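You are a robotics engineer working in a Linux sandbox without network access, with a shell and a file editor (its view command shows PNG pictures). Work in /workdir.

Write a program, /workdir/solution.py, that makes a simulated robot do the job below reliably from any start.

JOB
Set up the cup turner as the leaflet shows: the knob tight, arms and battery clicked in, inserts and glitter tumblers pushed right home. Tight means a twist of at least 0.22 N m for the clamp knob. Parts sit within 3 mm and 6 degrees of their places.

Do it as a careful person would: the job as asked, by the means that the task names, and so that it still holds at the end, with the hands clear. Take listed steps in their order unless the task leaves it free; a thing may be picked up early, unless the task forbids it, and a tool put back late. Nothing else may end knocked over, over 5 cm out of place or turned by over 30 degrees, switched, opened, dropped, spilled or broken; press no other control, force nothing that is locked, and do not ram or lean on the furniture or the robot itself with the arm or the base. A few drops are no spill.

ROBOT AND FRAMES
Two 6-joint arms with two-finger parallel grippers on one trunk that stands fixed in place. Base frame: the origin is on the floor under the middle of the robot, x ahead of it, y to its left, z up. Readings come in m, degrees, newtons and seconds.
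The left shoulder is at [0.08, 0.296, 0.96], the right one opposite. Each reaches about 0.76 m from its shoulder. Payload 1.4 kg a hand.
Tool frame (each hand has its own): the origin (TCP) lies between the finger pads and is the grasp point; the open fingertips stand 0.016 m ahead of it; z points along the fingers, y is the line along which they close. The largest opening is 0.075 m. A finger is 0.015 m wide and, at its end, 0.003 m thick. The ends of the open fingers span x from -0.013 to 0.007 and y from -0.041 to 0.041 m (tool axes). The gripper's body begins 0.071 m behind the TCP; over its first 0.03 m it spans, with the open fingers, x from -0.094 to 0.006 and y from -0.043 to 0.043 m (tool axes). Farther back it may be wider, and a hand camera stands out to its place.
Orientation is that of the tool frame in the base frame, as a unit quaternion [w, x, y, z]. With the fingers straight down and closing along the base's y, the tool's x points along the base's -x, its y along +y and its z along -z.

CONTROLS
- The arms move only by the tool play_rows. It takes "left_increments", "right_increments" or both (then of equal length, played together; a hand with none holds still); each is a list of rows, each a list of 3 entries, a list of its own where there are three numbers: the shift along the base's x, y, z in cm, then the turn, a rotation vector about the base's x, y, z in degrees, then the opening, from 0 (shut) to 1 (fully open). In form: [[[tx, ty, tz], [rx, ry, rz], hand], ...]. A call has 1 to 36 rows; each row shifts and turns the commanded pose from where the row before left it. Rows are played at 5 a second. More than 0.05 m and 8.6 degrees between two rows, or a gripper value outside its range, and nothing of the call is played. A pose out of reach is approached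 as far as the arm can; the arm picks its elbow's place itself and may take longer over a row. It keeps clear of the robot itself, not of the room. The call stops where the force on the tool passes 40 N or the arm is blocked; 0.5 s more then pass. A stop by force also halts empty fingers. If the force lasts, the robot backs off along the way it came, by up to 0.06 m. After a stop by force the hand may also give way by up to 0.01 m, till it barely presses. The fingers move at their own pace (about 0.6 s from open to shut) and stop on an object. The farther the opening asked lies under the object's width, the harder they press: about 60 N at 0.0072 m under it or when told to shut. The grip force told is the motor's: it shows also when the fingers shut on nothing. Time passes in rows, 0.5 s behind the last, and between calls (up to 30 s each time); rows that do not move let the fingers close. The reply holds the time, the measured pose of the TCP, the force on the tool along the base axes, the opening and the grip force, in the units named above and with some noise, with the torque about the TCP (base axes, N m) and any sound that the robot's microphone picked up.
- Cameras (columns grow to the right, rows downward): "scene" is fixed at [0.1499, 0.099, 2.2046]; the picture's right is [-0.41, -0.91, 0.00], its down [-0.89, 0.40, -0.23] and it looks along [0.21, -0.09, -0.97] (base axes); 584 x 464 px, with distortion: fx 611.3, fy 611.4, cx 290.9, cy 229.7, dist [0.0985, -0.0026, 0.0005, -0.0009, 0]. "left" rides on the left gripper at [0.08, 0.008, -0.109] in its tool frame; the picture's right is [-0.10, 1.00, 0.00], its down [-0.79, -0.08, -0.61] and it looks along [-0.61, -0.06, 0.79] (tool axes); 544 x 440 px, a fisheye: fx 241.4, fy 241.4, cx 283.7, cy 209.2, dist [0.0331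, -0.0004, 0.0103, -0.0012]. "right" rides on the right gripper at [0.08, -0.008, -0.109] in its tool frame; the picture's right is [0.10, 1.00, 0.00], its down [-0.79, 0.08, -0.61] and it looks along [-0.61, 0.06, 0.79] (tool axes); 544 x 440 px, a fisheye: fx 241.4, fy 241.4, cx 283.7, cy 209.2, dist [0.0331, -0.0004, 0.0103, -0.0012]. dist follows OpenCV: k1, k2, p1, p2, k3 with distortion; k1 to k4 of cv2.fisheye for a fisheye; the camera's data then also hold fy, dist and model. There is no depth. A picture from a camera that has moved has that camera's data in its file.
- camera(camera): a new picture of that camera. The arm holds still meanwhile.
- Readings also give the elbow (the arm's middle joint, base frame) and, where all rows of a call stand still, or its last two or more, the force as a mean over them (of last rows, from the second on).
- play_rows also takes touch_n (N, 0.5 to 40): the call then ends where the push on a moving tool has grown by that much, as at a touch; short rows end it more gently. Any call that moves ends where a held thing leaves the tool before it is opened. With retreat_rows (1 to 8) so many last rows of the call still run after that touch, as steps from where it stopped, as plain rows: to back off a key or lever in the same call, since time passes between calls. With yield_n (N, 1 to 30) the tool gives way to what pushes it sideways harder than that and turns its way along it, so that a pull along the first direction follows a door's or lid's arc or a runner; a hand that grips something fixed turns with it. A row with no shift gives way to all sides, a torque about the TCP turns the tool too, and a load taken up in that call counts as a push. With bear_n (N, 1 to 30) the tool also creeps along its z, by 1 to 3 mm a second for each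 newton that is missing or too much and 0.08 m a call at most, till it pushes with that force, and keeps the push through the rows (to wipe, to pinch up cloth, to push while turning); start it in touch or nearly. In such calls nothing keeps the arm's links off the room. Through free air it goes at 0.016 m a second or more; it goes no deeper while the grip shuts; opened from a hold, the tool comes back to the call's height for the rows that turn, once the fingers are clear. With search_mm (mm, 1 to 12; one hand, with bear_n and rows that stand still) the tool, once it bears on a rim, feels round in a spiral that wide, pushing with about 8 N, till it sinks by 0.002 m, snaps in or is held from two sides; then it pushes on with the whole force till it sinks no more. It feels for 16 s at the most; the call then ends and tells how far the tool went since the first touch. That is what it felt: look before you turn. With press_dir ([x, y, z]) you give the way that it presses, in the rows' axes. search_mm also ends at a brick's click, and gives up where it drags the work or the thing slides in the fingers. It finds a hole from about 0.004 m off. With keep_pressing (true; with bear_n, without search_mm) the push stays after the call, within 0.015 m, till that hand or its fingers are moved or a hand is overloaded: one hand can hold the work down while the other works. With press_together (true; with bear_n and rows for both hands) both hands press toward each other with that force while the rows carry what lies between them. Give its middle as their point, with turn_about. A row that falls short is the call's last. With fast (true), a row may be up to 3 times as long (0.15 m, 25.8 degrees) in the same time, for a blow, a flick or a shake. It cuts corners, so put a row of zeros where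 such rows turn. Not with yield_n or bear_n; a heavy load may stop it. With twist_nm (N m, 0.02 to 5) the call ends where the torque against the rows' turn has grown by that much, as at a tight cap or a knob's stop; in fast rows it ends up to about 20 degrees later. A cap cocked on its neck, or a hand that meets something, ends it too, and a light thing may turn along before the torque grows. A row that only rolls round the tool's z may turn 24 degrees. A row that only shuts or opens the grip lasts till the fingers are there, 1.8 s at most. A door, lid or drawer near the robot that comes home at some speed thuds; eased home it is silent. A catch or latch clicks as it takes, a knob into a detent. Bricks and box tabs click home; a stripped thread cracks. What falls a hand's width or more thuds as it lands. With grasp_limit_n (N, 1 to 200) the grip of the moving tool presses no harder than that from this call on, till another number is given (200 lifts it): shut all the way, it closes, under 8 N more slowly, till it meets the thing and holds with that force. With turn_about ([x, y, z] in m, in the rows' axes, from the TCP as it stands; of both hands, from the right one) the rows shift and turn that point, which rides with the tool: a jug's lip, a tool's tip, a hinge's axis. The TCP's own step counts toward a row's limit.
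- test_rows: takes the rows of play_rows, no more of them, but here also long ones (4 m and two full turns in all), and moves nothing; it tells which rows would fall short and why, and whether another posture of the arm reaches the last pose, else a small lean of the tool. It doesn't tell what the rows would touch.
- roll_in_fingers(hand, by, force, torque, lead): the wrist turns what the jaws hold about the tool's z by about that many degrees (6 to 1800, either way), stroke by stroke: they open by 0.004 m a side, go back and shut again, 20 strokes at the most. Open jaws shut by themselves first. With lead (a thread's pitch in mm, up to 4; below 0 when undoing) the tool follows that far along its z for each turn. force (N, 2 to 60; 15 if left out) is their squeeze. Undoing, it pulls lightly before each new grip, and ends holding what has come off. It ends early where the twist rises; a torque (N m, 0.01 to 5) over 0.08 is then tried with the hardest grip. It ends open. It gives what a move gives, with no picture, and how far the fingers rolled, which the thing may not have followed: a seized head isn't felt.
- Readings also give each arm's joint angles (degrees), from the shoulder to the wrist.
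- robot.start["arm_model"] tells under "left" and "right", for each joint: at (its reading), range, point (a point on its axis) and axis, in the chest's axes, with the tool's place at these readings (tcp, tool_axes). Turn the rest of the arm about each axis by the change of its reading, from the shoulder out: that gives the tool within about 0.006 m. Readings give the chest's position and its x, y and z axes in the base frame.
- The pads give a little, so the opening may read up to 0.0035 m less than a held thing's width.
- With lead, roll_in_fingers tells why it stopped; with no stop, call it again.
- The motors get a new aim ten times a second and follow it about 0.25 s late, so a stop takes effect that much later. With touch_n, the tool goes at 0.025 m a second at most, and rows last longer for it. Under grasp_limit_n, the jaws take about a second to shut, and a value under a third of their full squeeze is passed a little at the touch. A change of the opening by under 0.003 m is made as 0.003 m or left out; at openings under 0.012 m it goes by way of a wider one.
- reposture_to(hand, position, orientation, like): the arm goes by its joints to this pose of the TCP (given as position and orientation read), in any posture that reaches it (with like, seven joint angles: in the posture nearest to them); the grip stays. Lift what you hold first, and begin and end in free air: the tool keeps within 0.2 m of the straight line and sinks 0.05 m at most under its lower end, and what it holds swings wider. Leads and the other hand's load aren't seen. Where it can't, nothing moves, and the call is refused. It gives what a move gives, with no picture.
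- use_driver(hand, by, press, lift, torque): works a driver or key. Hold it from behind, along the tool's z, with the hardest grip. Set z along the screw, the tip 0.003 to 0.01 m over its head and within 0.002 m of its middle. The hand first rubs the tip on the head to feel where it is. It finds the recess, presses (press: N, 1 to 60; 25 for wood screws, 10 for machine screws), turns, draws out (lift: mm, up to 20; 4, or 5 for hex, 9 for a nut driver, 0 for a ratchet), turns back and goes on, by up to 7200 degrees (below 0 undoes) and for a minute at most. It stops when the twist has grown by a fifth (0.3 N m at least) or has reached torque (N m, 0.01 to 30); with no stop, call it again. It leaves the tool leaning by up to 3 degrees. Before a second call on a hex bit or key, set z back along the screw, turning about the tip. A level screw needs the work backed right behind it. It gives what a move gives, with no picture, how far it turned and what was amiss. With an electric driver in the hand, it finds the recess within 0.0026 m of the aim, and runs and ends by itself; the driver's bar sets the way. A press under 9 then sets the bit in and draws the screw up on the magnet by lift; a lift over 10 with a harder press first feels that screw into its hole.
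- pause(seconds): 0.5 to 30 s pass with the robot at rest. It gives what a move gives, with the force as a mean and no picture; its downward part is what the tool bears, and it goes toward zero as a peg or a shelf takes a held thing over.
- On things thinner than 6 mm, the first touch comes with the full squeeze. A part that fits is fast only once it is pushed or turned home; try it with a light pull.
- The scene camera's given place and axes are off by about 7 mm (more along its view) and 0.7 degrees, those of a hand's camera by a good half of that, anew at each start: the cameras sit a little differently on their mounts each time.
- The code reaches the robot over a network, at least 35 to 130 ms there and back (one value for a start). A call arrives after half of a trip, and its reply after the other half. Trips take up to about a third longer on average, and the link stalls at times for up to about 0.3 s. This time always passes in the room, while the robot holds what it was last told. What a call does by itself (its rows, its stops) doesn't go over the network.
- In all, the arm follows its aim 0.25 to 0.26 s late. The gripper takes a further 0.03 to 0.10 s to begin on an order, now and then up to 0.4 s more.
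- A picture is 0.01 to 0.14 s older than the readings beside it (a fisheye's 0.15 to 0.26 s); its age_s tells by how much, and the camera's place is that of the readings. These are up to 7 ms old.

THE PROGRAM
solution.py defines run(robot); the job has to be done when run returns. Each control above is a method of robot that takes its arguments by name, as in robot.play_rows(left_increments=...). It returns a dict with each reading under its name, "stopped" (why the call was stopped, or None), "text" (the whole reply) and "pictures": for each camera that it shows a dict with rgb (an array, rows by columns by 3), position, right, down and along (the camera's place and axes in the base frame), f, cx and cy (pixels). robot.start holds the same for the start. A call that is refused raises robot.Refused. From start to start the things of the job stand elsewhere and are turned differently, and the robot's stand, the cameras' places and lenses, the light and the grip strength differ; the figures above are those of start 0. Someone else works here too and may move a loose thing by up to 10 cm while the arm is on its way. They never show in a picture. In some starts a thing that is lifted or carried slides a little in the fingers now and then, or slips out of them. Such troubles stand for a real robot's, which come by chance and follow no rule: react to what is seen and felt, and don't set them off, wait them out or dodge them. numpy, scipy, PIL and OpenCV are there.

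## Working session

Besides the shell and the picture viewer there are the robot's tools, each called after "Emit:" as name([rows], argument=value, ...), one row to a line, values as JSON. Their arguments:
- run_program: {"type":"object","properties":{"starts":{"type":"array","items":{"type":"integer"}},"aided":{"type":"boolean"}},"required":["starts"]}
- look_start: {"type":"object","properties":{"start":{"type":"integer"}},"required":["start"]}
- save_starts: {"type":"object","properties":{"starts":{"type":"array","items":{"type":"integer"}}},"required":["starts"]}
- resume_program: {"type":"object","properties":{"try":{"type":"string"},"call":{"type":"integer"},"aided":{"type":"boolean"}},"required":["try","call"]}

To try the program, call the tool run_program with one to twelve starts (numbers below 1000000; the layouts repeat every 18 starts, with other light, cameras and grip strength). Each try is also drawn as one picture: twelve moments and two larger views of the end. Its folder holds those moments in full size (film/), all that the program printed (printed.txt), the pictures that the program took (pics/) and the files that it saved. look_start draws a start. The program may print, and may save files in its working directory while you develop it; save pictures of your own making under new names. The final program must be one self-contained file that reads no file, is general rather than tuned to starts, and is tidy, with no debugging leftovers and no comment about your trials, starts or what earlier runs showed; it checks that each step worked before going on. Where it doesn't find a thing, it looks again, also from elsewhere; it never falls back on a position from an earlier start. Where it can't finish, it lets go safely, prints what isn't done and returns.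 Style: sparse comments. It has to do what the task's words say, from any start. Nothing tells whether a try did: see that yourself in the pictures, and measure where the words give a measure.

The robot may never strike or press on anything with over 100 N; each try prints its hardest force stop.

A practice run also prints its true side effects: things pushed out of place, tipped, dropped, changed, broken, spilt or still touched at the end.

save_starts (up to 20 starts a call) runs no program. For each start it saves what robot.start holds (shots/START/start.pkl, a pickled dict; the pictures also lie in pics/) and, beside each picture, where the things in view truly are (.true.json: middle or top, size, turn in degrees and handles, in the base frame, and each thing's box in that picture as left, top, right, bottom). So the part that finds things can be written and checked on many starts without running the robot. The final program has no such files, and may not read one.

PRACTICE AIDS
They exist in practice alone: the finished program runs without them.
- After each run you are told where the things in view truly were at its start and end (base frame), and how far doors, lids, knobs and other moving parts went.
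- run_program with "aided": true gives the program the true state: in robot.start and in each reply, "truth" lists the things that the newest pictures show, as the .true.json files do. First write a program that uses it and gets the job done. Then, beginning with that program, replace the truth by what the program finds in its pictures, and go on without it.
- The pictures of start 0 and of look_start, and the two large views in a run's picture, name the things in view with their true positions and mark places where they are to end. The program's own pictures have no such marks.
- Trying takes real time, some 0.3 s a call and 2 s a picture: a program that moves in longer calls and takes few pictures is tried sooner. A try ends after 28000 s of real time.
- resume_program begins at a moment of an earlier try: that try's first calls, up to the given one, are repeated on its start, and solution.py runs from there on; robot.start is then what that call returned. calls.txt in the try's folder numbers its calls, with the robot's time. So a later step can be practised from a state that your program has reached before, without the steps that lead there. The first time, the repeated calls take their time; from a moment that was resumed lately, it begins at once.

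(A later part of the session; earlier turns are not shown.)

```bash
cd /workdir; cat > tmp/tab.py <<'E'
import json,pickle,numpy as np
for i in range(18):
    th={}
    for c in ['scene','left','right']:
        for t in json.load(open(f'shots/{i}/pics/000_{c}.true.json'))['things']:
            k=(t['name'],tuple(t['centre']))
            if k not in th: th[k]=t
    b=[t for k,t in th.items() if k[0]=='turner base']
    w=[t for k,t in th.items() if k[0]=='work board']
    s=pickle.load(open(f'shots/{i}/start.pkl','rb'))
    if not w:
        ins=[t for k,t in th.items() if k[0]=='turner arm']
        yaw=ins[0]['yaw']; a=np.radians(yaw+90)
        c=np.mean([t['centre'] for t in ins],0)+0.073*np.array([np.cos(a),np.sin(a),0])
        w=[dict(centre=list(c.round(3)),yaw=yaw,foot_top_z=[0,ins[0]['foot_top_z'][0]])]
    print('start',i,'board',np.array(w[0]['centre']),w[0]['yaw'],'base',b[0]['centre'] if b else None,b[0]['yaw'] if b else None, 'L',s['left_position'],'R',s['right_position'],'cam',s['pictures']['scene']['position'])
    c=np.array(w[0]['centre']);a=np.radians(w[0]['yaw']+90)
    R=np.array([[np.cos(a),np.sin(a)],[-np.sin(a),np.cos(a)]])
    out=[]
    for k,t in sorted(th.items()):
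        if k[0] in('work board',): continue
        p=R@(np.array(t['centre'][:2])-c[:2])
        if k[0] in ('cup insert','glitter tumbler','cup rest','turner arm'): continue
        out.append('%s(%.0f,%.0f,%.0f y%d t%d)'%(k[0].split()[-1],p[0]*1000,p[1]*1000,1000*(t['centre'][2]-w[0]['foot_top_z'][1]),(t['yaw']-w[0]['yaw']+180)%360-180,t['tilt']))
    if i>3:print('   ',' '.join(out))
E
python3 tmp/tab.py | tail -n +5
```

```text
start 4 board [0.445 0.116 0.76 ] -90.0 base [0.459, 0.116, 0.807] -90.0 L [0.2016, 0.5187, 0.9751] R [0.3002, -0.392, 0.9711] cam [0.0488 0.1609 1.8176]
    pack(162,-322,15 y96 t90) bar(-160,170,5 y-4 t0) knob(-167,-26,10 y-27 t0) pan(-105,-405,8 y-136 t0) pan(39,383,8 y-38 t0) base(14,0,59 y0 t0) motor(65,-169,31 y90 t90) motor(80,185,31 y0 t90)
start 5 board [0.41  0.027 0.76 ] -90.0 base [0.424, 0.026, 0.807] -90.0 L [0.2982, 0.1506, 0.9964] R [0.3096, -0.1248, 0.9968] cam [0.1405 0.2044 1.8833]
    pack(-140,-381,15 y88 t90) bar(-131,45,5 y0 t0) knob(-200,-104,7 y166 t90) pan(48,399,8 y69 t0) pan(91,-412,8 y119 t8) base(14,-1,59 y0 t0) motor(63,-170,31 y90 t90) motor(81,184,31 y0 t90)
start 6 board [0.466 0.135 0.76 ] -92.0 base [0.495, 0.166, 0.807] 176.0 L [0.2626, 0.294, 0.9755] R [0.3091, -0.367, 0.9724] cam [ 0.2436 -0.1018  1.852 ]
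    pack(-6,-354,15 y83 t90) bar(-177,106,3 y-173 t17) knob(-195,-194,7 y2 t90) pan(-166,-46,8 y-104 t0) pan(-127,400,8 y-82 t0) base(28,32,59 y-92 t0) motor(66,-168,31 y90 t90) motor(81,186,31 y0 t90)
start 7 board [0.463 0.104 0.744] -88.0 base [0.478, 0.105, 0.807] -88.0 L [0.3051, 0.2499, 0.9742] R [0.2861, -0.4187, 0.9737] cam [0.2157 0.0367 1.8578]
    pack(-41,-417,14 y0 t85) bar(-129,46,5 y0 t0) knob(-194,-97,2 y-72 t0) pan(22,389,8 y-171 t0) pan(170,-340,8 y-120 t9) base(15,0,59 y0 t0) motor(64,-169,31 y90 t90) motor(82,184,31 y0 t90)
start 8 board [0.411 0.065 0.744] -91.0 base [0.426, 0.065, 0.807] -91.0 L [0.3005, 0.1465, 0.9746] R [0.2657, -0.0652, 0.9746] cam [ 0.1954 -0.0381  1.9266]
    pack(143,-188,15 y107 t90) bar(-131,44,5 y0 t0) knob(-189,-133,6 y-35 t58) pan(-151,-365,8 y7 t0) pan(-74,417,8 y100 t8) base(15,0,59 y0 t0) motor(66,-169,31 y90 t90) motor(80,185,31 y0 t90)
start 9 board [0.397 0.045 0.76 ] -91.0 base [0.432, 0.08, 0.807] -176.0 L [0.3301, 0.2174, 0.9754] R [0.3171, -0.1073, 0.9758] cam [0.0258 0.8569 1.2707]
    pack(175,-282,13 y90 t110) bar(-130,45,5 y0 t0) knob(-161,-65,10 y-168 t0) pan(34,-391,8 y147 t0) pan(33,393,8 y88 t0) base(34,36,59 y-85 t0) motor(64,-171,31 y90 t90) motor(82,183,31 y0 t90)
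start 10 board [ 0.517 -0.024  0.744] -90.0 base [0.532, -0.024, 0.807] -90.0 L [0.3148, 0.113, 0.9746] R [0.2453, -0.4815, 1.0121] cam [0.1936 0.1402 2.2147]
    pack(-189,-249,12 y-90 t81) bar(-130,45,5 y0 t0) knob(-120,-121,10 y165 t0) pan(-85,426,7 y-29 t7) pan(156,-353,8 y-89 t0) base(15,0,59 y0 t0) motor(64,-169,31 y90 t90) motor(81,184,31 y0 t90)
start 11 board [0.41  0.092 0.744] -90.0 base [0.442, 0.114, 0.807] 89.0 L [0.3228, 0.2277, 0.9755] R [0.2882, -0.4217, 0.9733] cam [ 0.1614 -0.0084  1.8779]
    pack(127,-200,15 y117 t90) bar(-160,35,5 y165 t0) knob(-142,-78,10 y151 t0) pan(-9,413,8 y95 t8) pan(179,-386,7 y-99 t11) base(32,22,59 y179 t0) motor(65,-169,31 y90 t90) motor(81,185,31 y0 t90)
start 12 board [0.468 0.064 0.744] -93.0 base [0.483, 0.063, 0.807] -93.0 L [0.2998, 0.1466, 1.0224] R [0.2779, -0.4389, 0.972] cam [-0.0216  0.0307  2.1748]
    pack(138,-354,15 y105 t90) bar(-131,45,5 y0 t0) knob(-164,-63,10 y77 t0) pan(7,-380,8 y-92 t0) pan(45,416,8 y-94 t8) base(15,-0,59 y0 t0) motor(65,-169,31 y90 t90) motor(81,185,31 y0 t90)
start 13 board [0.373 0.022 0.744] -91.0 base [0.442, 0.019, 0.807] 176.0 L [0.3023, 0.1418, 1.0125] R [0.2953, -0.1551, 0.999] cam [ 0.1918 -0.2919  1.8654]
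    pack(162,-316,15 y94 t90) bar(-168,88,5 y-7 t0) knob(-152,-112,10 y-71 t0) pan(5,389,8 y38 t0) pan(137,-416,8 y-11 t11) base(69,-2,59 y-93 t0) motor(66,-169,31 y90 t90) motor(80,185,31 y0 t90)
start 14 board [0.471 0.071 0.76 ] -89.0 base [0.476, 0.086, 0.807] 86.0 L [0.3403, 0.1998, 0.9755] R [0.3211, -0.0927, 0.9756] cam [0.1897 0.299  1.7766]
    pack(13,-362,15 y36 t90) bar(-163,30,5 y-18 t0) knob(-169,-137,10 y-122 t0) pan(57,400,8 y170 t0) pan(168,-180,8 y-88 t0) base(5,15,59 y175 t0) motor(64,-169,31 y90 t90) motor(82,185,31 y0 t90)
start 15 board [0.418 0.044 0.744] -89.0 base [0.433, 0.044, 0.807] -89.0 L [0.3058, 0.1367, 0.9745] R [0.3213, -0.0924, 0.9743] cam [0.0726 0.7542 1.4508]
    pack(-176,-188,13 y-90 t96) bar(-130,44,5 y0 t0) knob(-109,-113,10 y-174 t0) pan(-35,-417,8 y92 t8) pan(23,390,8 y38 t0) base(15,-0,59 y0 t0) motor(66,-168,31 y90 t90) motor(79,186,31 y0 t90)
start 16 board [0.496 0.073 0.744] -90.0 base [0.511, 0.073, 0.807] -90.0 L [0.2947, 0.1587, 0.9748] R [0.2747, -0.4417, 1.0083] cam [0.0969 0.1074 2.2001]
    pack(140,-339,15 y107 t90) bar(-130,45,5 y0 t0) knob(-158,-127,10 y-87 t0) pan(-85,-394,8 y65 t0) pan(-80,412,8 y-147 t9) base(15,0,59 y0 t0) motor(64,-169,31 y90 t90) motor(82,184,31 y0 t90)
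start 17 board [ 0.509 -0.028  0.744] -89.0 base [0.524, -0.027, 0.807] -89.0 L [0.3203, 0.0934, 0.9747] R [0.3046, -0.1371, 0.9975] cam [0.1586 0.8608 1.0823]
    pack(129,-187,15 y112 t90) bar(-132,70,5 y178 t0) knob(-182,0,2 y158 t0) pan(-115,-390,8 y-110 t0) pan(-75,407,8 y145 t0) base(15,1,59 y0 t0) motor(66,-168,31 y90 t90) motor(79,186,31 y0 t90)
```

Emit:
look_start(start=9)

```text
t: 0.0
left_position: [0.3301, 0.2174, 0.9754]
left_orientation: [0.001, 0.001, 1.0, 0.002]
left_ft_force: [-0.6, 0.9, -0.5]
left_torque: [0.0, 0.04, 0.0]
left_width: 0.0751
left_grip_force: 0.0
left_joint angles: [14.9, 11.5, 0.0, 92.9, 75.6, 90.2, 14.7]
left_elbow: [0.1301, 0.281, 1.2189]
right_position: [0.3171, -0.1073, 0.9758]
right_orientation: [0.003, -0.002, 1.0, 0.0]
right_ft_force: [-0.1, 0.1, -0.4]
right_torque: [0.0, -0.01, 0.01]
right_width: 0.0751
right_grip_force: 0.1
right_joint angles: [32.7, 18.6, 0.0, 83.8, 77.3, 90.1, 32.5]
right_elbow: [0.1478, -0.244, 1.21]
chest position: [-0.0001, 0.0, 0.96]
chest axes: [[1.0, 0.0004, 0.0], [-0.0004, 1.0, 0.0], [0.0, 0.0, 1.0]]
pictures: runs/002_start9/pics/000_scene.png, runs/002_start9/pics/000_right.png, runs/002_start9/pics/000_left.png
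```

View /workdir/runs/002_start9/pics/000_scene.png

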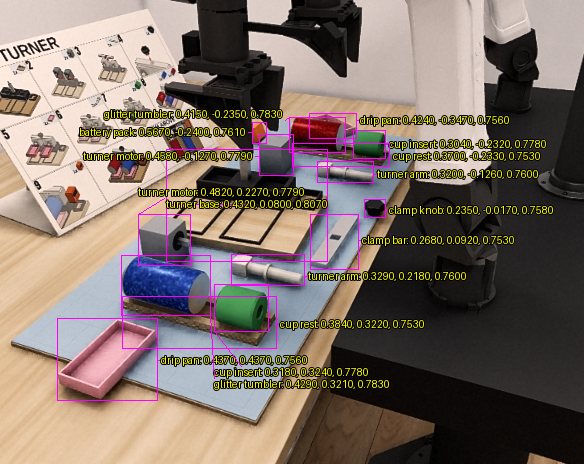

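```bash
cd /workdir; python3 -c "
import cv2,numpy as np
im=cv2.imread('shots/9/pics/000_scene.png')
cv2.imwrite('tmp/a.png',cv2.resize(im[100:400,40:420],None,fx=4,fy=4,interpolation=cv2.INTER_CUBIC))
im=cv2.imread('shots/17/pics/000_scene.png')
cv2.imwrite('tmp/b.png',cv2.resize(im[170:420,100:420],None,fx=5,fy=5,interpolation=cv2.INTER_CUBIC))
"; cat shots/17/pics/000_scene.true.json; ls runs/*
```

```text
{"time_s": 0.0, "things": [{"name": "turner base", "centre": [0.524, -0.027, 0.807], "size": [0.236, 0.19, 0.118], "yaw": -89.0, "tilt": 0, "foot_top_z": [0.748, 0.866], "box": [196, 201, 334, 291]}, {"name": "turner motor", "centre": [0.585, 0.159, 0.779], "size": [0.046, 0.062, 0.068], "yaw": -89.0, "tilt": 90, "foot_top_z": [0.748, 0.81], "box": [157, 251, 206, 282]}, {"name": "drip pan", "centre": [0.427, 0.378, 0.756], "size": [0.058, 0.104, 0.017], "yaw": 56.0, "tilt": 0, "foot_top_z": [0.748, 0.765], "box": [165, 346, 256, 417]}, {"name": "cup insert", "centre": [0.416, 0.248, 0.778], "size": [0.05, 0.05, 0.052], "yaw": -89.0, "tilt": 90, "foot_top_z": [0.753, 0.803], "box": [238, 294, 288, 337]}, {"name": "glitter tumbler", "centre": [0.54, -0.305, 0.783], "size": [0.058, 0.058, 0.1], "yaw": -89.0, "tilt": 90, "foot_top_z": [0.754, 0.812], "box": [284, 197, 332, 225]}, {"name": "turner motor", "centre": [0.578, -0.195, 0.779], "size": [0.046, 0.062, 0.068], "yaw": 1.0, "tilt": 90, "foot_top_z": [0.748, 0.81], "box": [259, 206, 288, 237]}, {"name": "drip pan", "centre": [0.401, -0.42, 0.756], "size": [0.058, 0.104, 0.017], "yaw": 161.0, "tilt": 0, "foot_top_z": [0.748, 0.765], "box": [368, 207, 399, 226]}, {"name": "cup insert", "centre": [0.429, -0.307, 0.778], "size": [0.05, 0.05, 0.052], "yaw": -89.0, "tilt": 90, "foot_top_z": [0.753, 0.803], "box": [342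, 205, 369, 228]}, {"name": "glitter tumbler", "centre": [0.527, 0.251, 0.783], "size": [0.058, 0.058, 0.1], "yaw": -89.0, "tilt": 90, "foot_top_z": [0.754, 0.812], "box": [145, 276, 231, 328]}, {"name": "clamp bar", "centre": [0.376, 0.04, 0.753], "size": [0.15, 0.028, 0.01], "yaw": 89.0, "tilt": 0, "foot_top_z": [0.748, 0.758], "box": [313, 266, 355, 305]}, {"name": "turner arm", "centre": [0.432, 0.143, 0.76], "size": [0.024, 0.024, 0.105], "yaw": -89.0, "tilt": 90, "foot_top_z": [0.748, 0.772], "box": [247, 284, 316, 308]}, {"name": "turner arm", "centre": [0.44, -0.201, 0.76], "size": [0.024, 0.024, 0.105], "yaw": -89.0, "tilt": 90, "foot_top_z": [0.748, 0.772], "box": [312, 228, 363, 243]}, {"name": "clamp knob", "centre": [0.327, -0.031, 0.75], "size": [0.034, 0.029, 0.021], "yaw": 69.0, "tilt": 0, "foot_top_z": [0.74, 0.761], "box": [364, 266, 384, 283]}, {"name": "battery pack", "centre": [0.641, -0.213, 0.763], "size": [0.03, 0.044, 0.042], "yaw": 23.0, "tilt": 90, "foot_top_z": [0.748, 0.778], "box": [241, 216, 259, 229]}, {"name": "cup rest", "centre": [0.482, 0.25, 0.753], "size": [0.056, 0.2, 0.011], "yaw": -89.0, "tilt": 0, "foot_top_z": [0.748, 0.759], "box": [143, 314, 295, 351]}, {"name": "work board", "centre": [0.509, -0.028, 0.744], "size": [0.82, 0.34, 0.008], "yaw": -89.0, "tilt": 0, "foot_top_z": [0.74, 0.748], "box": [30, 213, 402, 413]}]}pics
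```

View /workdir/tmp/a.png

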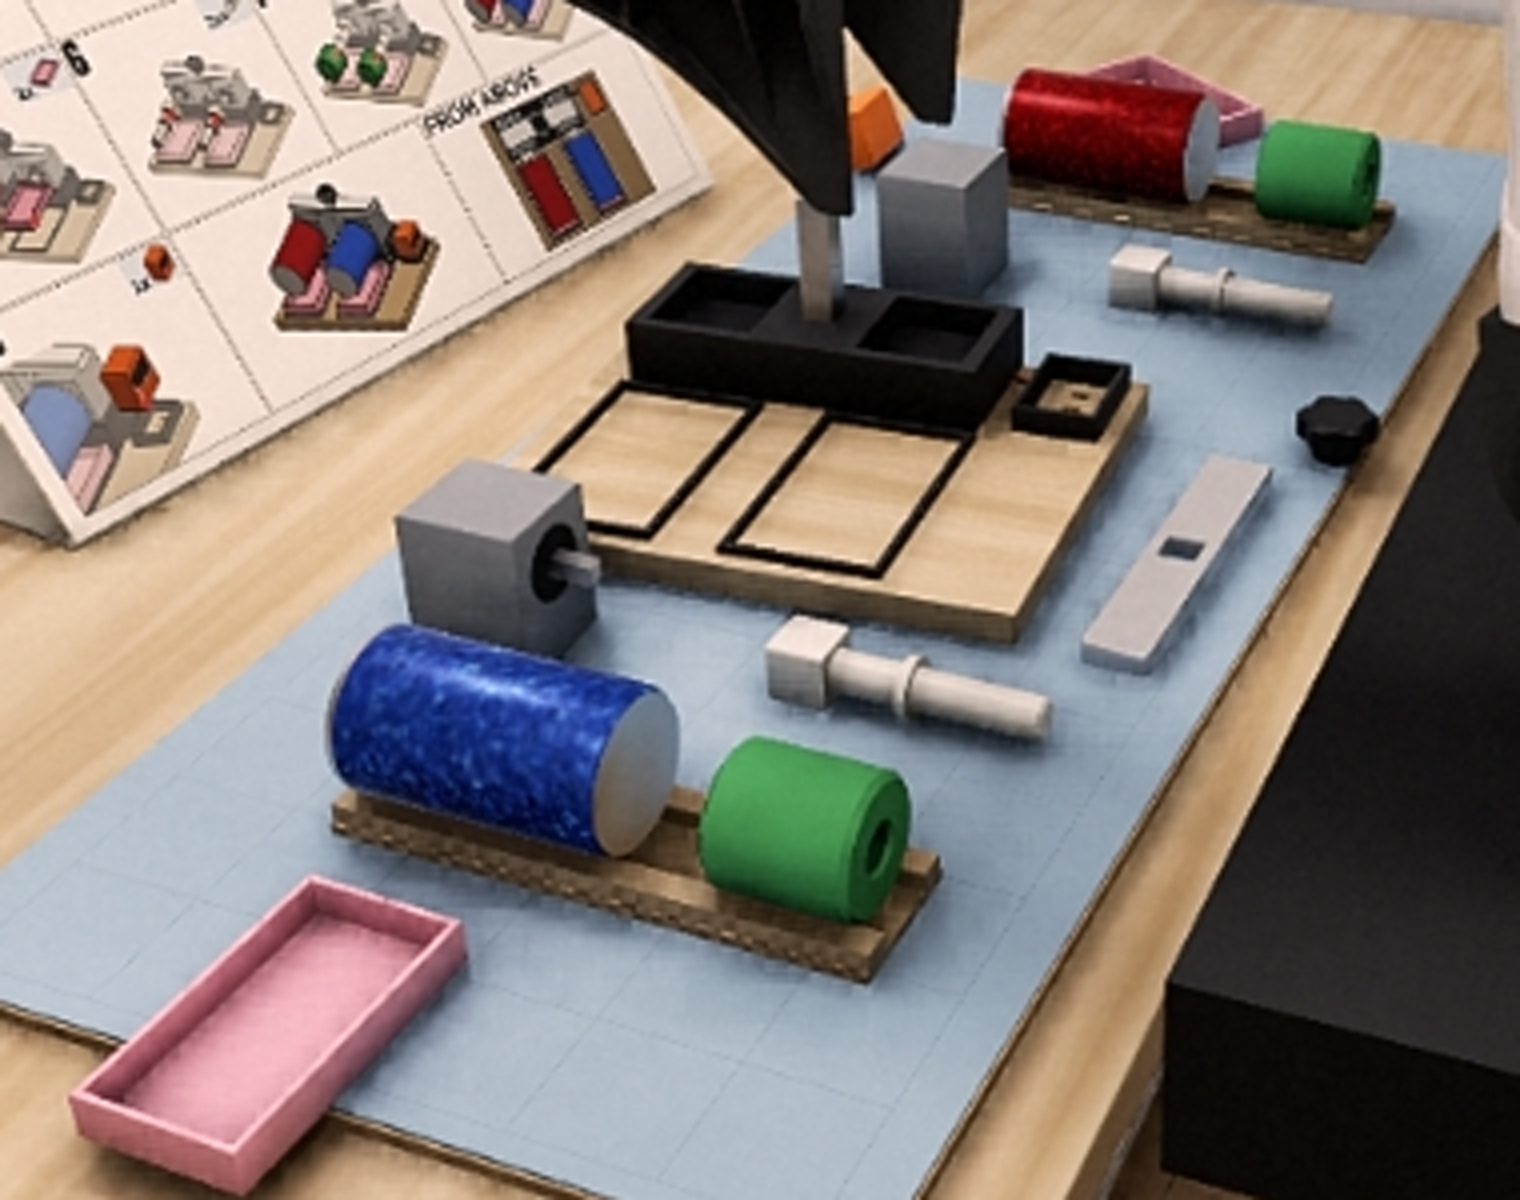

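View /workdir/tmp/b.png

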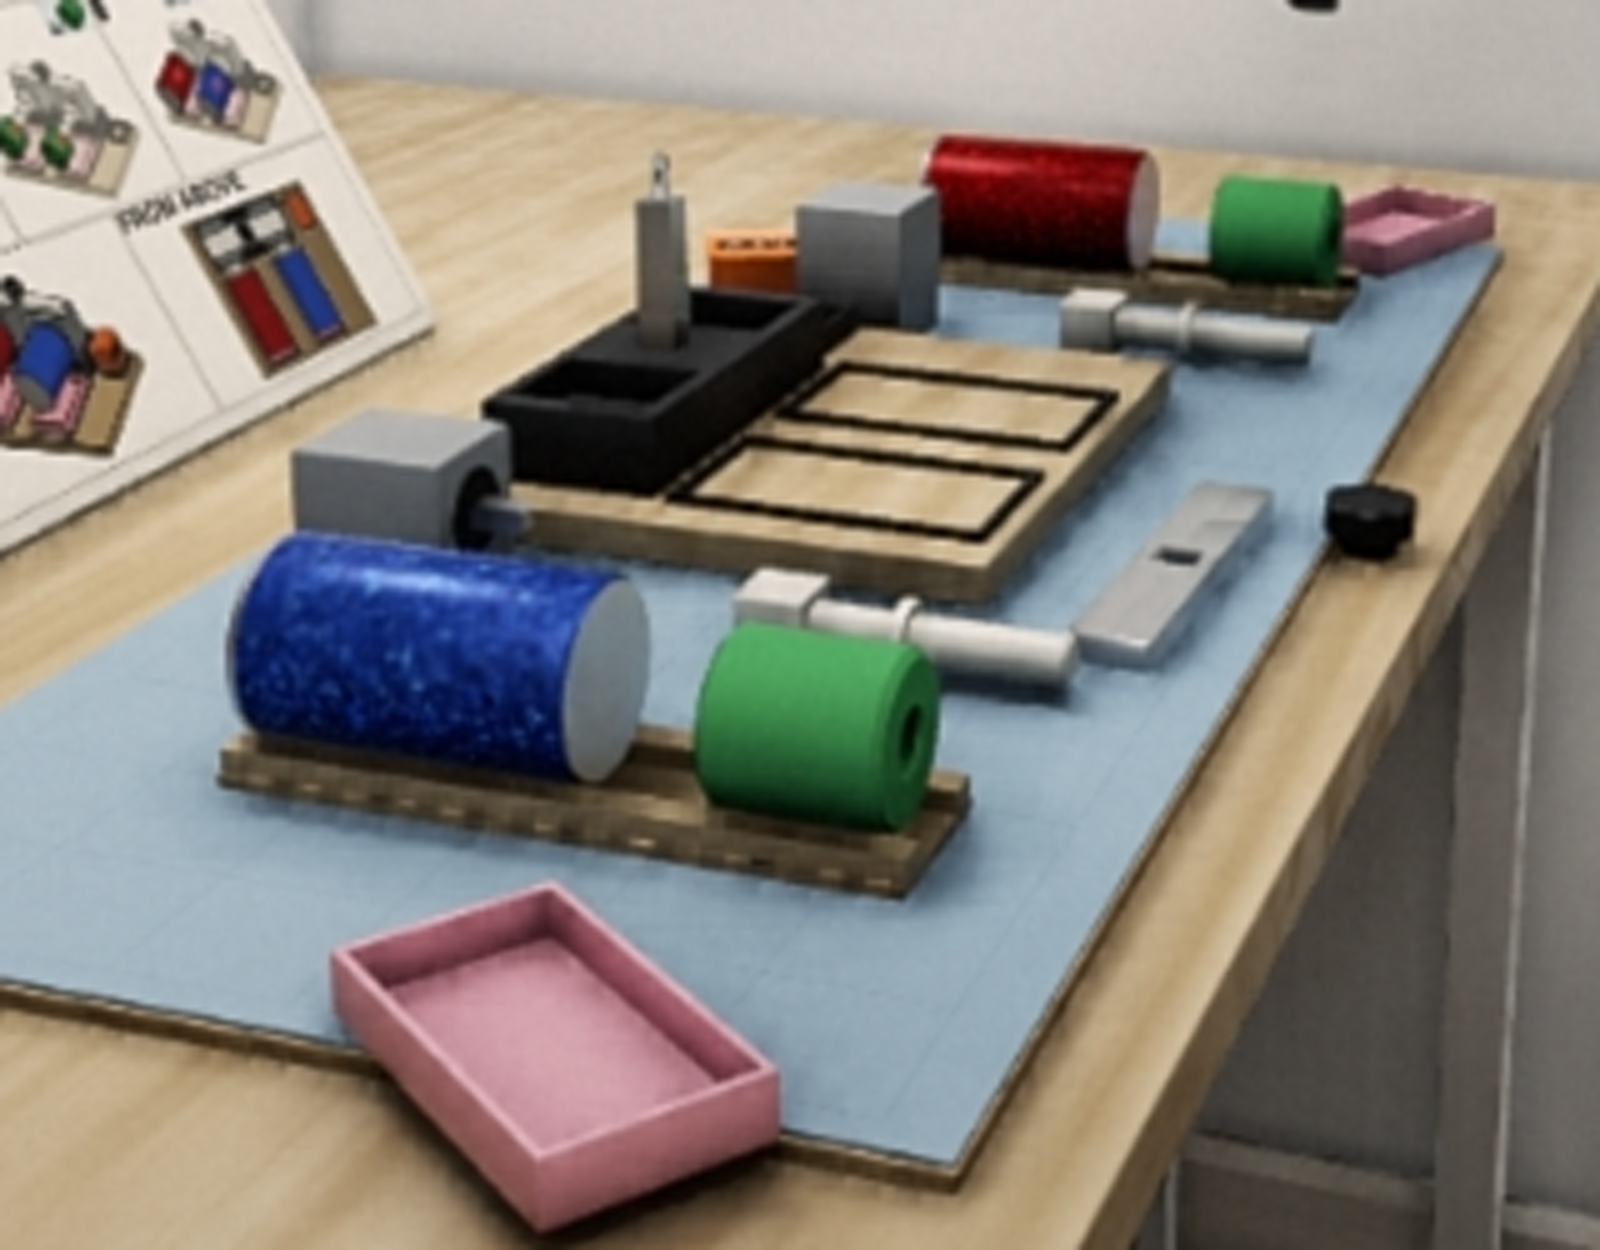

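```bash
mkdir -p /workdir/dev; cd /workdir; cat > dev/kin.py <<'E'
import numpy as np
from scipy.spatial.transform import Rotation as Rot

def rv(v):
    return Rot.from_rotvec(np.asarray(v,float)).as_matrix()
def rz(d): return rv([0,0,np.radians(d)])
def ry(d): return rv([0,np.radians(d),0])
def rx(d): return rv([np.radians(d),0,0])
DOWN=np.diag([-1.,1,-1])
def quat2R(q): return Rot.from_quat([q[1],q[2],q[3],q[0]]).as_matrix()
class Kin:
    def __init__(s,start,side):
        m=start['arm_model'][side]
        idx=[0,1,3,4,5,6]
        s.at=np.radians(np.array(m['at'])[idx]); s.rng=np.radians(np.array(m['range'])[idx])
        C=np.array(start['chest axes']).T; c=np.array(start['chest position'])
        s.pt=np.array(m['point'])[idx]@C.T+c; s.ax=np.array(m['axis'])[idx]@C.T
        s.ax/=np.linalg.norm(s.ax,axis=1)[:,None]
        s.p0=C@np.array(m['tcp'])+c; s.R0=Rot.from_matrix(C@np.array(m['tool_axes']).T).as_matrix()
    def fk(s,q):
        R=np.eye(3);t=np.zeros(3);P=[];A=[]
        for i in range(6):
            P.append(R@s.pt[i]+t);A.append(R@s.ax[i])
            r=rv(s.ax[i]*(q[i]-s.at[i]))
            t=R@(s.pt[i]-r@s.pt[i])+t;R=R@r
        return R@s.p0+t,R@s.R0,np.array(P),np.array(A)
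    def ik(s,p,R,q=None):
        q=s.at.copy() if q is None else q.copy()
        for it in range(60):
            pp,RR,P,A=s.fk(q)
            e=np.r_[p-pp,0.2*Rot.from_matrix(R@RR.T).as_rotvec()]
            if np.linalg.norm(e)<1e-5:break
            J=np.vstack([np.cross(A,pp-P).T,0.2*A.T])
            d=np.linalg.solve(J.T@J+1e-5*np.eye(6),J.T@e)
            q=np.clip(q+d*min(1,0.4/np.abs(d).max()),s.rng[:,0],s.rng[:,1])
        return q,np.linalg.norm(e)
E
cat > tmp/reach.py <<'E'
import sys;sys.path.insert(0,'dev')
from kin import *
import pickle
s=pickle.load(open('shots/0/start.pkl','rb'))
k=Kin(s,'left')
for pitch in [-45,-30,0,20,45,60,90]:
  print('pitch (fingers forward +)',pitch)
  for z in [0.76,0.82,0.9,1.0,1.05]:
    ok=[]
    q=None
    for r in np.arange(0.10,0.8,0.01):
        q,e=k.ik(np.array([0.06+r,0.3,z]),ry(-pitch)@DOWN)
        if e<1e-3: ok.append(r)
    print('  z',z,(round(min(ok),2),round(max(ok),2)) if ok else None)
E
python3 tmp/reach.py
```

```text
pitch (fingers forward +) -45
  z 0.76 (np.float64(0.1), np.float64(0.28))
  z 0.82 (np.float64(0.1), np.float64(0.25))
  z 0.9 (np.float64(0.1), np.float64(0.18))
  z 1.0 None
  z 1.05 None
pitch (fingers forward +) -30
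  z 0.76 (np.float64(0.1), np.float64(0.35))
  z 0.82 (np.float64(0.1), np.float64(0.33))
  z 0.9 (np.float64(0.1), np.float64(0.26))
  z 1.0 None
  z 1.05 None
pitch (fingers forward +) 0
  z 0.76 (np.float64(0.1), np.float64(0.49))
  z 0.82 (np.float64(0.1), np.float64(0.48))
  z 0.9 (np.float64(0.1), np.float64(0.45))
  z 1.0 (np.float64(0.1), np.float64(0.35))
  z 1.05 None
pitch (fingers forward +) 20
  z 0.76 (np.float64(0.14), np.float64(0.57))
  z 0.82 (np.float64(0.1), np.float64(0.56))
  z 0.9 (np.float64(0.1), np.float64(0.54))
  z 1.0 (np.float64(0.1), np.float64(0.49))
  z 1.05 (np.float64(0.1), np.float64(0.45))
pitch (fingers forward +) 45
  z 0.76 (np.float64(0.25), np.float64(0.67))
  z 0.82 (np.float64(0.22), np.float64(0.67))
  z 0.9 (np.float64(0.11), np.float64(0.65))
  z 1.0 (np.float64(0.1), np.float64(0.61))
  z 1.05 (np.float64(0.1), np.float64(0.58))
pitch (fingers forward +) 60
  z 0.76 (np.float64(0.32), np.float64(0.72))
  z 0.82 (np.float64(0.29), np.float64(0.72))
  z 0.9 (np.float64(0.18), np.float64(0.71))
  z 1.0 (np.float64(0.11), np.float64(0.68))
  z 1.05 (np.float64(0.1), np.float64(0.65))
pitch (fingers forward +) 90
  z 0.76 (np.float64(0.58), np.float64(0.75))
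  z 0.82 (np.float64(0.55), np.float64(0.76))
  z 0.9 (np.float64(0.47), np.float64(0.77))
  z 1.0 (np.float64(0.24), np.float64(0.77))
  z 1.05 (np.float64(0.22), np.float64(0.75))
```

```bash
cd /workdir; cat > dev/xlib.py <<'E'
import pickle,time
class X:
    def __init__(s,robot):
        s.r=robot; s.last=robot.start; s.n=0
        s.cmd={h:s.pose(h) for h in('left','right')}
        s.op={h:min(1,s.last[h+'_width']/0.075) for h in('left','right')}
        s.log=[]
    def pose(s,h): return np.array(s.last[h+'_position']),quat2R(s.last[h+'_orientation'])
    def note(s,tag,h,rep):
        s.last=rep
        p,R=s.pose(h);cp,cR=s.cmd[h]
        print(tag,h,'t',rep['t'],'p',p,'err mm',np.round((p-cp)*1000,1),'deg',np.round(np.degrees(Rot.from_matrix(R@cR.T).as_rotvec()),1),'F',rep[h+'_ft_force'],'T',rep[h+'_torque'],'w',rep[h+'_width'],'gf',rep[h+'_grip_force'],'stop',rep['stopped'],'pics',list(rep.get('pictures',{})))
    def go(s,h,p=None,R=None,op=None,step=0.04,ang=7,hold=0,**kw):
        cp,cR=s.cmd[h]
        p=cp if p is None else np.array(p,float);R=cR if R is None else R
        if op is not None:s.op[h]=op
        w=np.degrees(Rot.from_matrix(R@cR.T).as_rotvec());d=p-cp
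        n=int(max(1,np.ceil(np.linalg.norm(d)/step),np.ceil(np.linalg.norm(w)/ang)))
        rows=[[list(d/n*100),list(w/n),s.op[h]]]*n+[[[0,0,0],[0,0,0],s.op[h]]]*hold
        s.cmd[h]=(p,R)
        for i in range(0,len(rows),36):
            rep=s.r.play_rows(**{h+'_increments':rows[i:i+36]},**kw)
            s.note('go',h,rep)
        return rep
    def pic(s,c,tag):
        rep=s.r.camera(camera=c)
        s.last=rep
        pickle.dump(dict(rep),open('%s.pkl'%tag,'wb'))
        return rep
E
cat > dev/mk.sh <<'E'
#!/bin/bash
cat "$@" > /workdir/solution.py
E
chmod +x dev/mk.sh
cat > tmp/e1.py <<'E'
def run(robot):
    x=X(robot)
    print([a for a in dir(robot) if not a.startswith('_')])
    t=time.time()
    rep=x.go('left',[0.36,0.15,0.95],ry(-20)@DOWN)
    print(rep['text']);print(rep.keys(),time.time()-t)
    x.go('left',hold=2)
    rep=x.pic('left','a0'); print(rep['text'],time.time()-t)
    x.go('left',[0.45,0.105,0.92],ry(-10)@DOWN,hold=2); x.pic('left','a1')
    x.go('left',[0.53,0.105,0.90],ry(-25)@DOWN,hold=2); x.pic('left','a2')
    x.go('left',[0.66,0.15,0.96],ry(-50)@DOWN,hold=2); x.pic('left','a3')
    x.go('left',[0.72,0.2,0.96],ry(-70)@DOWN,hold=2); x.pic('left','a4')
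    x.go('left',[0.72,0.1,0.93],ry(-70)@DOWN,hold=2); x.pic('left','a5')
    x.go('left',[0.5,0.29,0.90],ry(-25)@DOWN,hold=2); x.pic('left','a6')
    x.go('left',[0.55,0.29,0.83],ry(-45)@DOWN,hold=2); x.pic('left','a7')
    x.go('left',[0.45,0.29,0.9],ry(0)@DOWN,hold=2)
    x.go('left',[0.40,0.29,0.83],ry(0)@DOWN,hold=2); x.pic('left','a8')
    x.go('left',op=0.5,hold=2); x.pic('left','a9')
    x.go('left',op=0,hold=2); x.pic('left','a10')
    x.go('left',[0.3,0.4,0.95],ry(0)@DOWN,op=1,hold=2)
    x.go('right',[0.33,-0.1,0.9],rz(40)@DOWN,hold=2); x.pic('right','b0')
    x.go('right',[0.32,-0.01,0.81],rz(40)@DOWN,hold=2); x.pic('right','b1')
    x.go('right',[0.45,-0.1,0.9],rz(20)@ry(-20)@DOWN,hold=2); x.pic('right','b2')
    x.go('right',[0.58,-0.03,0.87],rz(20)@ry(-30)@DOWN,hold=2); x.pic('right','b3')
    x.go('right',[0.65,-0.12,0.85],rz(10)@ry(-45)@DOWN,hold=2); x.pic('right','b4')
    x.pic('scene','s0')
    print(time.time()-t)
E
dev/mk.sh dev/kin.py dev/xlib.py tmp/e1.py
```

```text
(no output)
```

Emit:
run_program(starts=[0], aided=true)

```text
start 0: the program ran to its end; ended at 36 s after 36 calls; force stops 0; side effects: none; picture: runs/003_start0/film.png
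truly, at the start (base frame, m): turner base middle [0.526, 0.105, 0.807], turned -88.0 degrees; turner motor middle [0.586, 0.292, 0.779], turned -88.0 degrees; drip pan middle [0.43, 0.481, 0.756], turned -107.0 degrees; cup insert middle [0.417, 0.38, 0.778], turned -88.0 degrees; glitter tumbler middle [0.544, -0.173, 0.783], turned -88.0 degrees; turner motor middle [0.581, -0.062, 0.779], turned 2.0 degrees; drip pan middle [0.641, -0.32, 0.754], turned -104.0 degrees; cup insert middle [0.433, -0.176, 0.778], turned -88.0 degrees; glitter tumbler middle [0.528, 0.383, 0.783], turned -88.0 degrees; clamp bar middle [0.347, 0.13, 0.753], turned -100.0 degrees; turner arm middle [0.433, 0.274, 0.76], turned -88.0 degrees; turner arm middle [0.443, -0.069, 0.76], turned -88.0 degrees; clamp knob middle [0.314, -0.011, 0.755], turned 86.0 degrees; battery pack middle [0.668, -0.13, 0.763], turned -9.0 degrees; cup rest middle [0.483, 0.382, 0.753], turned -88.0 degrees; work board middle [0.511, 0.105, 0.744], turned -88.0 degrees
truly, at the end (base frame, m): turner base middle [0.526, 0.105, 0.807], turned -88.0 degrees; turner motor middle [0.586, 0.292, 0.779], turned -88.0 degrees; drip pan middle [0.43, 0.481, 0.756], turned -107.0 degrees; cup insert middle [0.417, 0.38, 0.778], turned -88.0 degrees; glitter tumbler middle [0.544, -0.173, 0.783], turned -88.0 degrees; turner motor middle [0.581, -0.062, 0.779], turned 2.0 degrees; drip pan middle [0.641, -0.32, 0.754], turned -104.0 degrees; cup insert middle [0.433, -0.176, 0.778], turned -88.0 degrees; glitter tumbler middle [0.528, 0.383, 0.783], turned -88.0 degrees; clamp bar middle [0.347, 0.13, 0.753], turned -100.0 degrees; turner arm middle [0.433, 0.274, 0.76], turned -88.0 degrees; turner arm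 middle [0.443, -0.069, 0.76], turned -88.0 degrees; clamp knob middle [0.314, -0.011, 0.755], turned 86.0 degrees; battery pack middle [0.668, -0.13, 0.763], turned -9.0 degrees; cup rest middle [0.499, -0.174, 0.753], turned -88.0 degrees; cup rest middle [0.483, 0.382, 0.753], turned -88.0 degrees
4  0.2  0.1] F [-0.5, 0.6, 0.8] T [0.0, 0.03, 0.04] w 0.075 gf 0.1 stop None pics []
go left t 8.0 p [0.659  0.1507 0.962 ] err mm [-1.   0.7  2. ] deg [-0.1 -0.1 -0.2] F [7.8, -3.8, 3.3] T [0.0, 0.09, 0.06] w 0.075 gf 0.1 stop None pics []
go left t 9.7 p [0.7192 0.1999 0.9594] err mm [-0.8 -0.1 -0.6] deg [-0.2 -0.   0.3] F [-1.9, 1.1, 0.1] T [-0.02, 0.01, 0.05] w 0.075 gf 0.1 stop None pics []
go left t 11.5 p [0.7185 0.0991 0.9299] err mm [-1.5 -0.9 -0.1] deg [-0.  -0.  -0.2] F [-6.1, 2.9, 0.5] T [0.04, -0.01, -0.01] w 0.075 gf 0.0 stop None pics []
go left t 14.2 p [0.4994 0.2905 0.8988] err mm [-0.6  0.5 -1.2] deg [ 0.3 -0.1  0.3] F [4.3, 0.5, -0.3] T [0.02, -0.02, -0.01] w 0.075 gf 0.0 stop None pics []
go left t 15.9 p [0.5499 0.2895 0.8327] err mm [-0.1 -0.5  2.7] deg [-0.3 -0.2 -0.2] F [-0.9, 0.3, 1.4] T [-0.03, 0.02, -0.04] w 0.075 gf 0.1 stop None pics []
go left t 18.5 p [0.449  0.2903 0.9007] err mm [-1.   0.3  0.7] deg [ 0.2 -0.3 -0.2] F [-3.9, 0.4, -0.1] T [0.04, 0.01, 0.02] w 0.075 gf 0.0 stop None pics []
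go left t 20.1 p [0.3976 0.293  0.8304] err mm [-2.4  3.   0.4] deg [ 0.2 -0.2 -0.2] F [3.2, 0.3, -0.6] T [0.02, -0.01, -0.01] w 0.075 gf 0.0 stop None pics []
go left t 21.7 p [0.3978 0.2927 0.8305] err mm [-2.2  2.7  0.5] deg [ 0.  -0.1 -0.2] F [0.0, -0.2, 0.4] T [-0.03, -0.01, 0.01] w 0.0381 gf 0.1 stop None pics []
go left t 23.2 p [0.3978 0.2926 0.8305] err mm [-2.2  2.6  0.5] deg [-0.1 -0.1 -0.2] F [0.0, 0.2, 0.5] T [0.03, -0.02, -0.01] w 0.0 gf 46.2 stop None pics []
go left t 25.4 p [0.3011 0.3987 0.9515] err mm [ 1.1 -1.3  1.5] deg [ 0.2 -0.1  0.1] F [-0.2, 0.5, -1.4] T [0.0, 0.01, 0.03] w 0.075 gf 0.0 stop None pics []
go right t 28.2 p [ 0.3271 -0.1003  0.9005] err mm [-2.9 -0.3  0.5] deg [-0.1 -0.   0.3] F [-3.1, -2.1, -0.4] T [0.04, -0.01, 0.02] w 0.075 gf 0.0 stop None pics []
go right t 30.1 p [ 0.3186 -0.0088  0.8102] err mm [-1.4  1.2  0.2] deg [-0.   0.1  0.3] F [-2.3, -2.3, 1.0] T [-0.01, 0.0, 0.0] w 0.075 gf 0.0 stop None pics []
go right t 32.3 p [ 0.45   -0.1028  0.8989] err mm [ 0.  -2.8 -1.1] deg [-0.1  0.1  0.2] F [2.7, 0.7, 0.1] T [0.02, 0.02, -0.03] w 0.075 gf 0.0 stop None pics []
go right t 34.2 p [ 0.582  -0.0296  0.8703] err mm [2.  0.4 0.3] deg [ 0.2 -0.1 -0.2] F [-3.9, -3.7, -0.3] T [0.01, 0.01, -0.01] w 0.075 gf 0.1 stop None pics []
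go right t 36.0 p [ 0.6502 -0.1192  0.8507] err mm [0.2 0.8 0.7] deg [0.2 0.3 0. ] F [4.8, 1.4, -0.6] T [0.04, 0.0, -0.04] w 0.075 gf 0.0 stop None pics []
60.12793755531311
```

```bash
cd /workdir; ls runs/003_start0 runs/003_start0/pics | head -80; head -c 2500 runs/003_start0/printed.txt; head -5 runs/003_start0/calls.txt
```

```text
runs/003_start0:
a0.pkl
a1.pkl
a10.pkl
a2.pkl
a3.pkl
a4.pkl
a5.pkl
a6.pkl
a7.pkl
a8.pkl
a9.pkl
b0.pkl
b1.pkl
b2.pkl
b3.pkl
b4.pkl
calls.txt
film
film.png
pics
printed.txt
s0.pkl
solution.py

runs/003_start0/pics:
000_left.json
000_left.png
000_right.json
000_right.png
000_scene.json
000_scene.png
003_left.json
003_left.png
005_left.json
005_left.png
008_left.json
008_left.png
010_left.json
010_left.png
012_left.json
012_left.png
015_left.json
015_left.png
017_left.json
017_left.png
019_left.json
019_left.png
023_left.json
023_left.png
025_left.json
025_left.png
027_left.json
027_left.png
031_right.json
031_right.png
033_right.json
033_right.png
036_right.json
036_right.png
038_right.json
038_right.png
040_right.json
040_right.png
041_scene.json
041_scene.png
['Refused', 'start']
go left t 1.2 p [0.3588 0.1471 0.9528] err mm [-1.2 -2.9  2.8] deg [-0.2  0.2 -0. ] F [-1.3, 1.5, 1.5] T [-0.02, 0.05, -0.07] w 0.075 gf 0.0 stop None pics []
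t: 1.2
left_position: [0.3588, 0.1471, 0.9528]
left_orientation: [0.172, 0.0, 0.985, -0.002]
left_ft_force: [-1.3, 1.5, 1.5]
left_torque: [-0.02, 0.05, -0.07]
left_width: 0.075
left_grip_force: 0.0
left_joint angles: [28.2, 6.4, 0.0, 103.7, 52.3, 99.1, 26.8]
left_elbow: [0.103, 0.277, 1.2221]
right_position: [0.2822, -0.4336, 0.9742]
right_orientation: [-0.001, 0.002, 1.0, -0.003]
right_ft_force: [0.6, 0.1, -0.3]
right_torque: [0.01, 0.02, 0.0]
right_width: 0.075
right_grip_force: 0.1
right_joint angles: [-26.5, 5.6, 0.0, 100.1, 74.3, 90.4, -26.3]
right_elbow: [0.1009, -0.32, 1.223]
left joints allow a turn about the tool's z of: [150.0, -90.0]
chest position: [0.0, -0.0, 0.9599]
chest axes: [[1.0, 0.0, 0.0], [0.0, 1.0, 0.0], [0.0, 0.0, 1.0]]
dict_keys(['stopped', 'text', 't', 'left_position', 'left_orientation', 'left_ft_force', 'left_torque', 'left_width', 'left_grip_force', 'left_joint angles', 'left_elbow', 'right_position', 'right_orientation', 'right_ft_force', 'right_torque', 'right_width', 'right_grip_force', 'right_joint angles', 'right_elbow', "left joints allow a turn about the tool's z of", 'chest position', 'chest axes', 'truth', 'pictures']) 1.4428646564483643
go left t 2.5 p [0.3588 0.1469 0.9525] err mm [-1.2 -3.1  2.5] deg [-0.2  0.3 -0.2] F [-1.4, -0.3, 0.6] T [0.0, -0.02, -0.06] w 0.075 gf 0.1 stop None pics []
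taken 4.102503776550293
go left t 4.2 p [0.4505 0.1039 0.922 ] err mm [ 0.5 -1.1  2. ] deg [0.1 0.1 0.2] F [-3.8, 1.6, -0.2] T [0.05, -0.02, 0.07] w 0.075 gf 0.0 stop None pics []
go left t 6.0 p [0.5301 0.1043 0.9023] err mm [ 0.1 -0.7  2.3] deg [-0.4  0.2  0.1] F [-0.5, 0.6, 0.8] T [0.0, 0.03, 0.04] w 0.075 gf 0.1 stop None pics []
go left t 8.0 p [0.659  0.1507 0.962 ] err mm [-1.   0.7  2. ] deg [-0.1 -0.1 -0.2] F [7.8, -3.8, 3.3] T [0.0, 0.09, 0.06] w 0.075 gf 0.1 stop None pics []
go left t 9.7 p [0.7192 0.1999 0.9594] err mm [-0.8 -0.1 -0.6] deg [-0.2 -0.   0.3] F [-1.9, 1.1, 0.1] T [-0.02, 0.01, 0.05] w 0.075 gf 0.1 stop None pics []
go left t 11.5 p [0.7185 0.0991 0.9299] err mm [-1.5 -0.9 -0.1] deg [-0.  -0.  -0.2] F [-6.1, 2.9, 0.5] T [0.04, -0.01, -0.01] w 0.075 gf 0.0 stop None pics []
go left t 14.2 p [0.4994 0.2905 0.8988] err mm [-0.6  0.5 -1.2] deg [ 0.3 -0.1  0.3] F [4.3, 0.5, -0.3] T [0.02, -0.02, -0.01] w 0.075 gf 0.0 stop None pics [1 1.2 s play_rows
2 2.5 s play_rows
3 2.6 s camera
4 4.2 s play_rows
5 4.3 s camera
```

```bash
cd /workdir; cat > dev/mont.py <<'E'
import sys,cv2,numpy as np,pickle
def load(f):
    if f.endswith('.pkl'):
        d=pickle.load(open(f,'rb'));return np.ascontiguousarray(list(d['pictures'].values())[0]['rgb'][...,::-1])
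    return cv2.imread(f)
def mont(ims,cols,out,sc=1,labels=None):
    ims=[cv2.resize(i,None,fx=sc,fy=sc,interpolation=cv2.INTER_CUBIC if sc>=1 else cv2.INTER_AREA) for i in ims]
    H=max(i.shape[0] for i in ims);W=max(i.shape[1] for i in ims)
    rows=-(-len(ims)//cols);g=np.zeros((rows*H,cols*W,3),np.uint8)
    for k,i in enumerate(ims):
        g[k//cols*H:k//cols*H+i.shape[0],k%cols*W:k%cols*W+i.shape[1]]=i
        if labels:cv2.putText(g,labels[k],(k%cols*W+3,k//cols*H+14),0,0.5,(0,255,255),1)
    cv2.imwrite(out,g)
if __name__=='__main__':
    out,cols,sc=sys.argv[1],int(sys.argv[2]),float(sys.argv[3])
    mont([load(f) for f in sys.argv[4:]],cols,out,sc,[f.split('/')[-1] for f in sys.argv[4:]])
E
cd runs/003_start0; python3 ../../dev/mont.py ../../tmp/a.png 3 1 a0.pkl a1.pkl a2.pkl a6.pkl a7.pkl a8.pkl a9.pkl a10.pkl b1.pkl; python3 -c "
import sys;sys.path.insert(0,'../../dev')
from mont import *
mont([load(f)[::-1,::-1] for f in ['a3.pkl','a4.pkl','a5.pkl','b4.pkl']],2,'../../tmp/b.png',1.6)"
```

```text
(no output)
```

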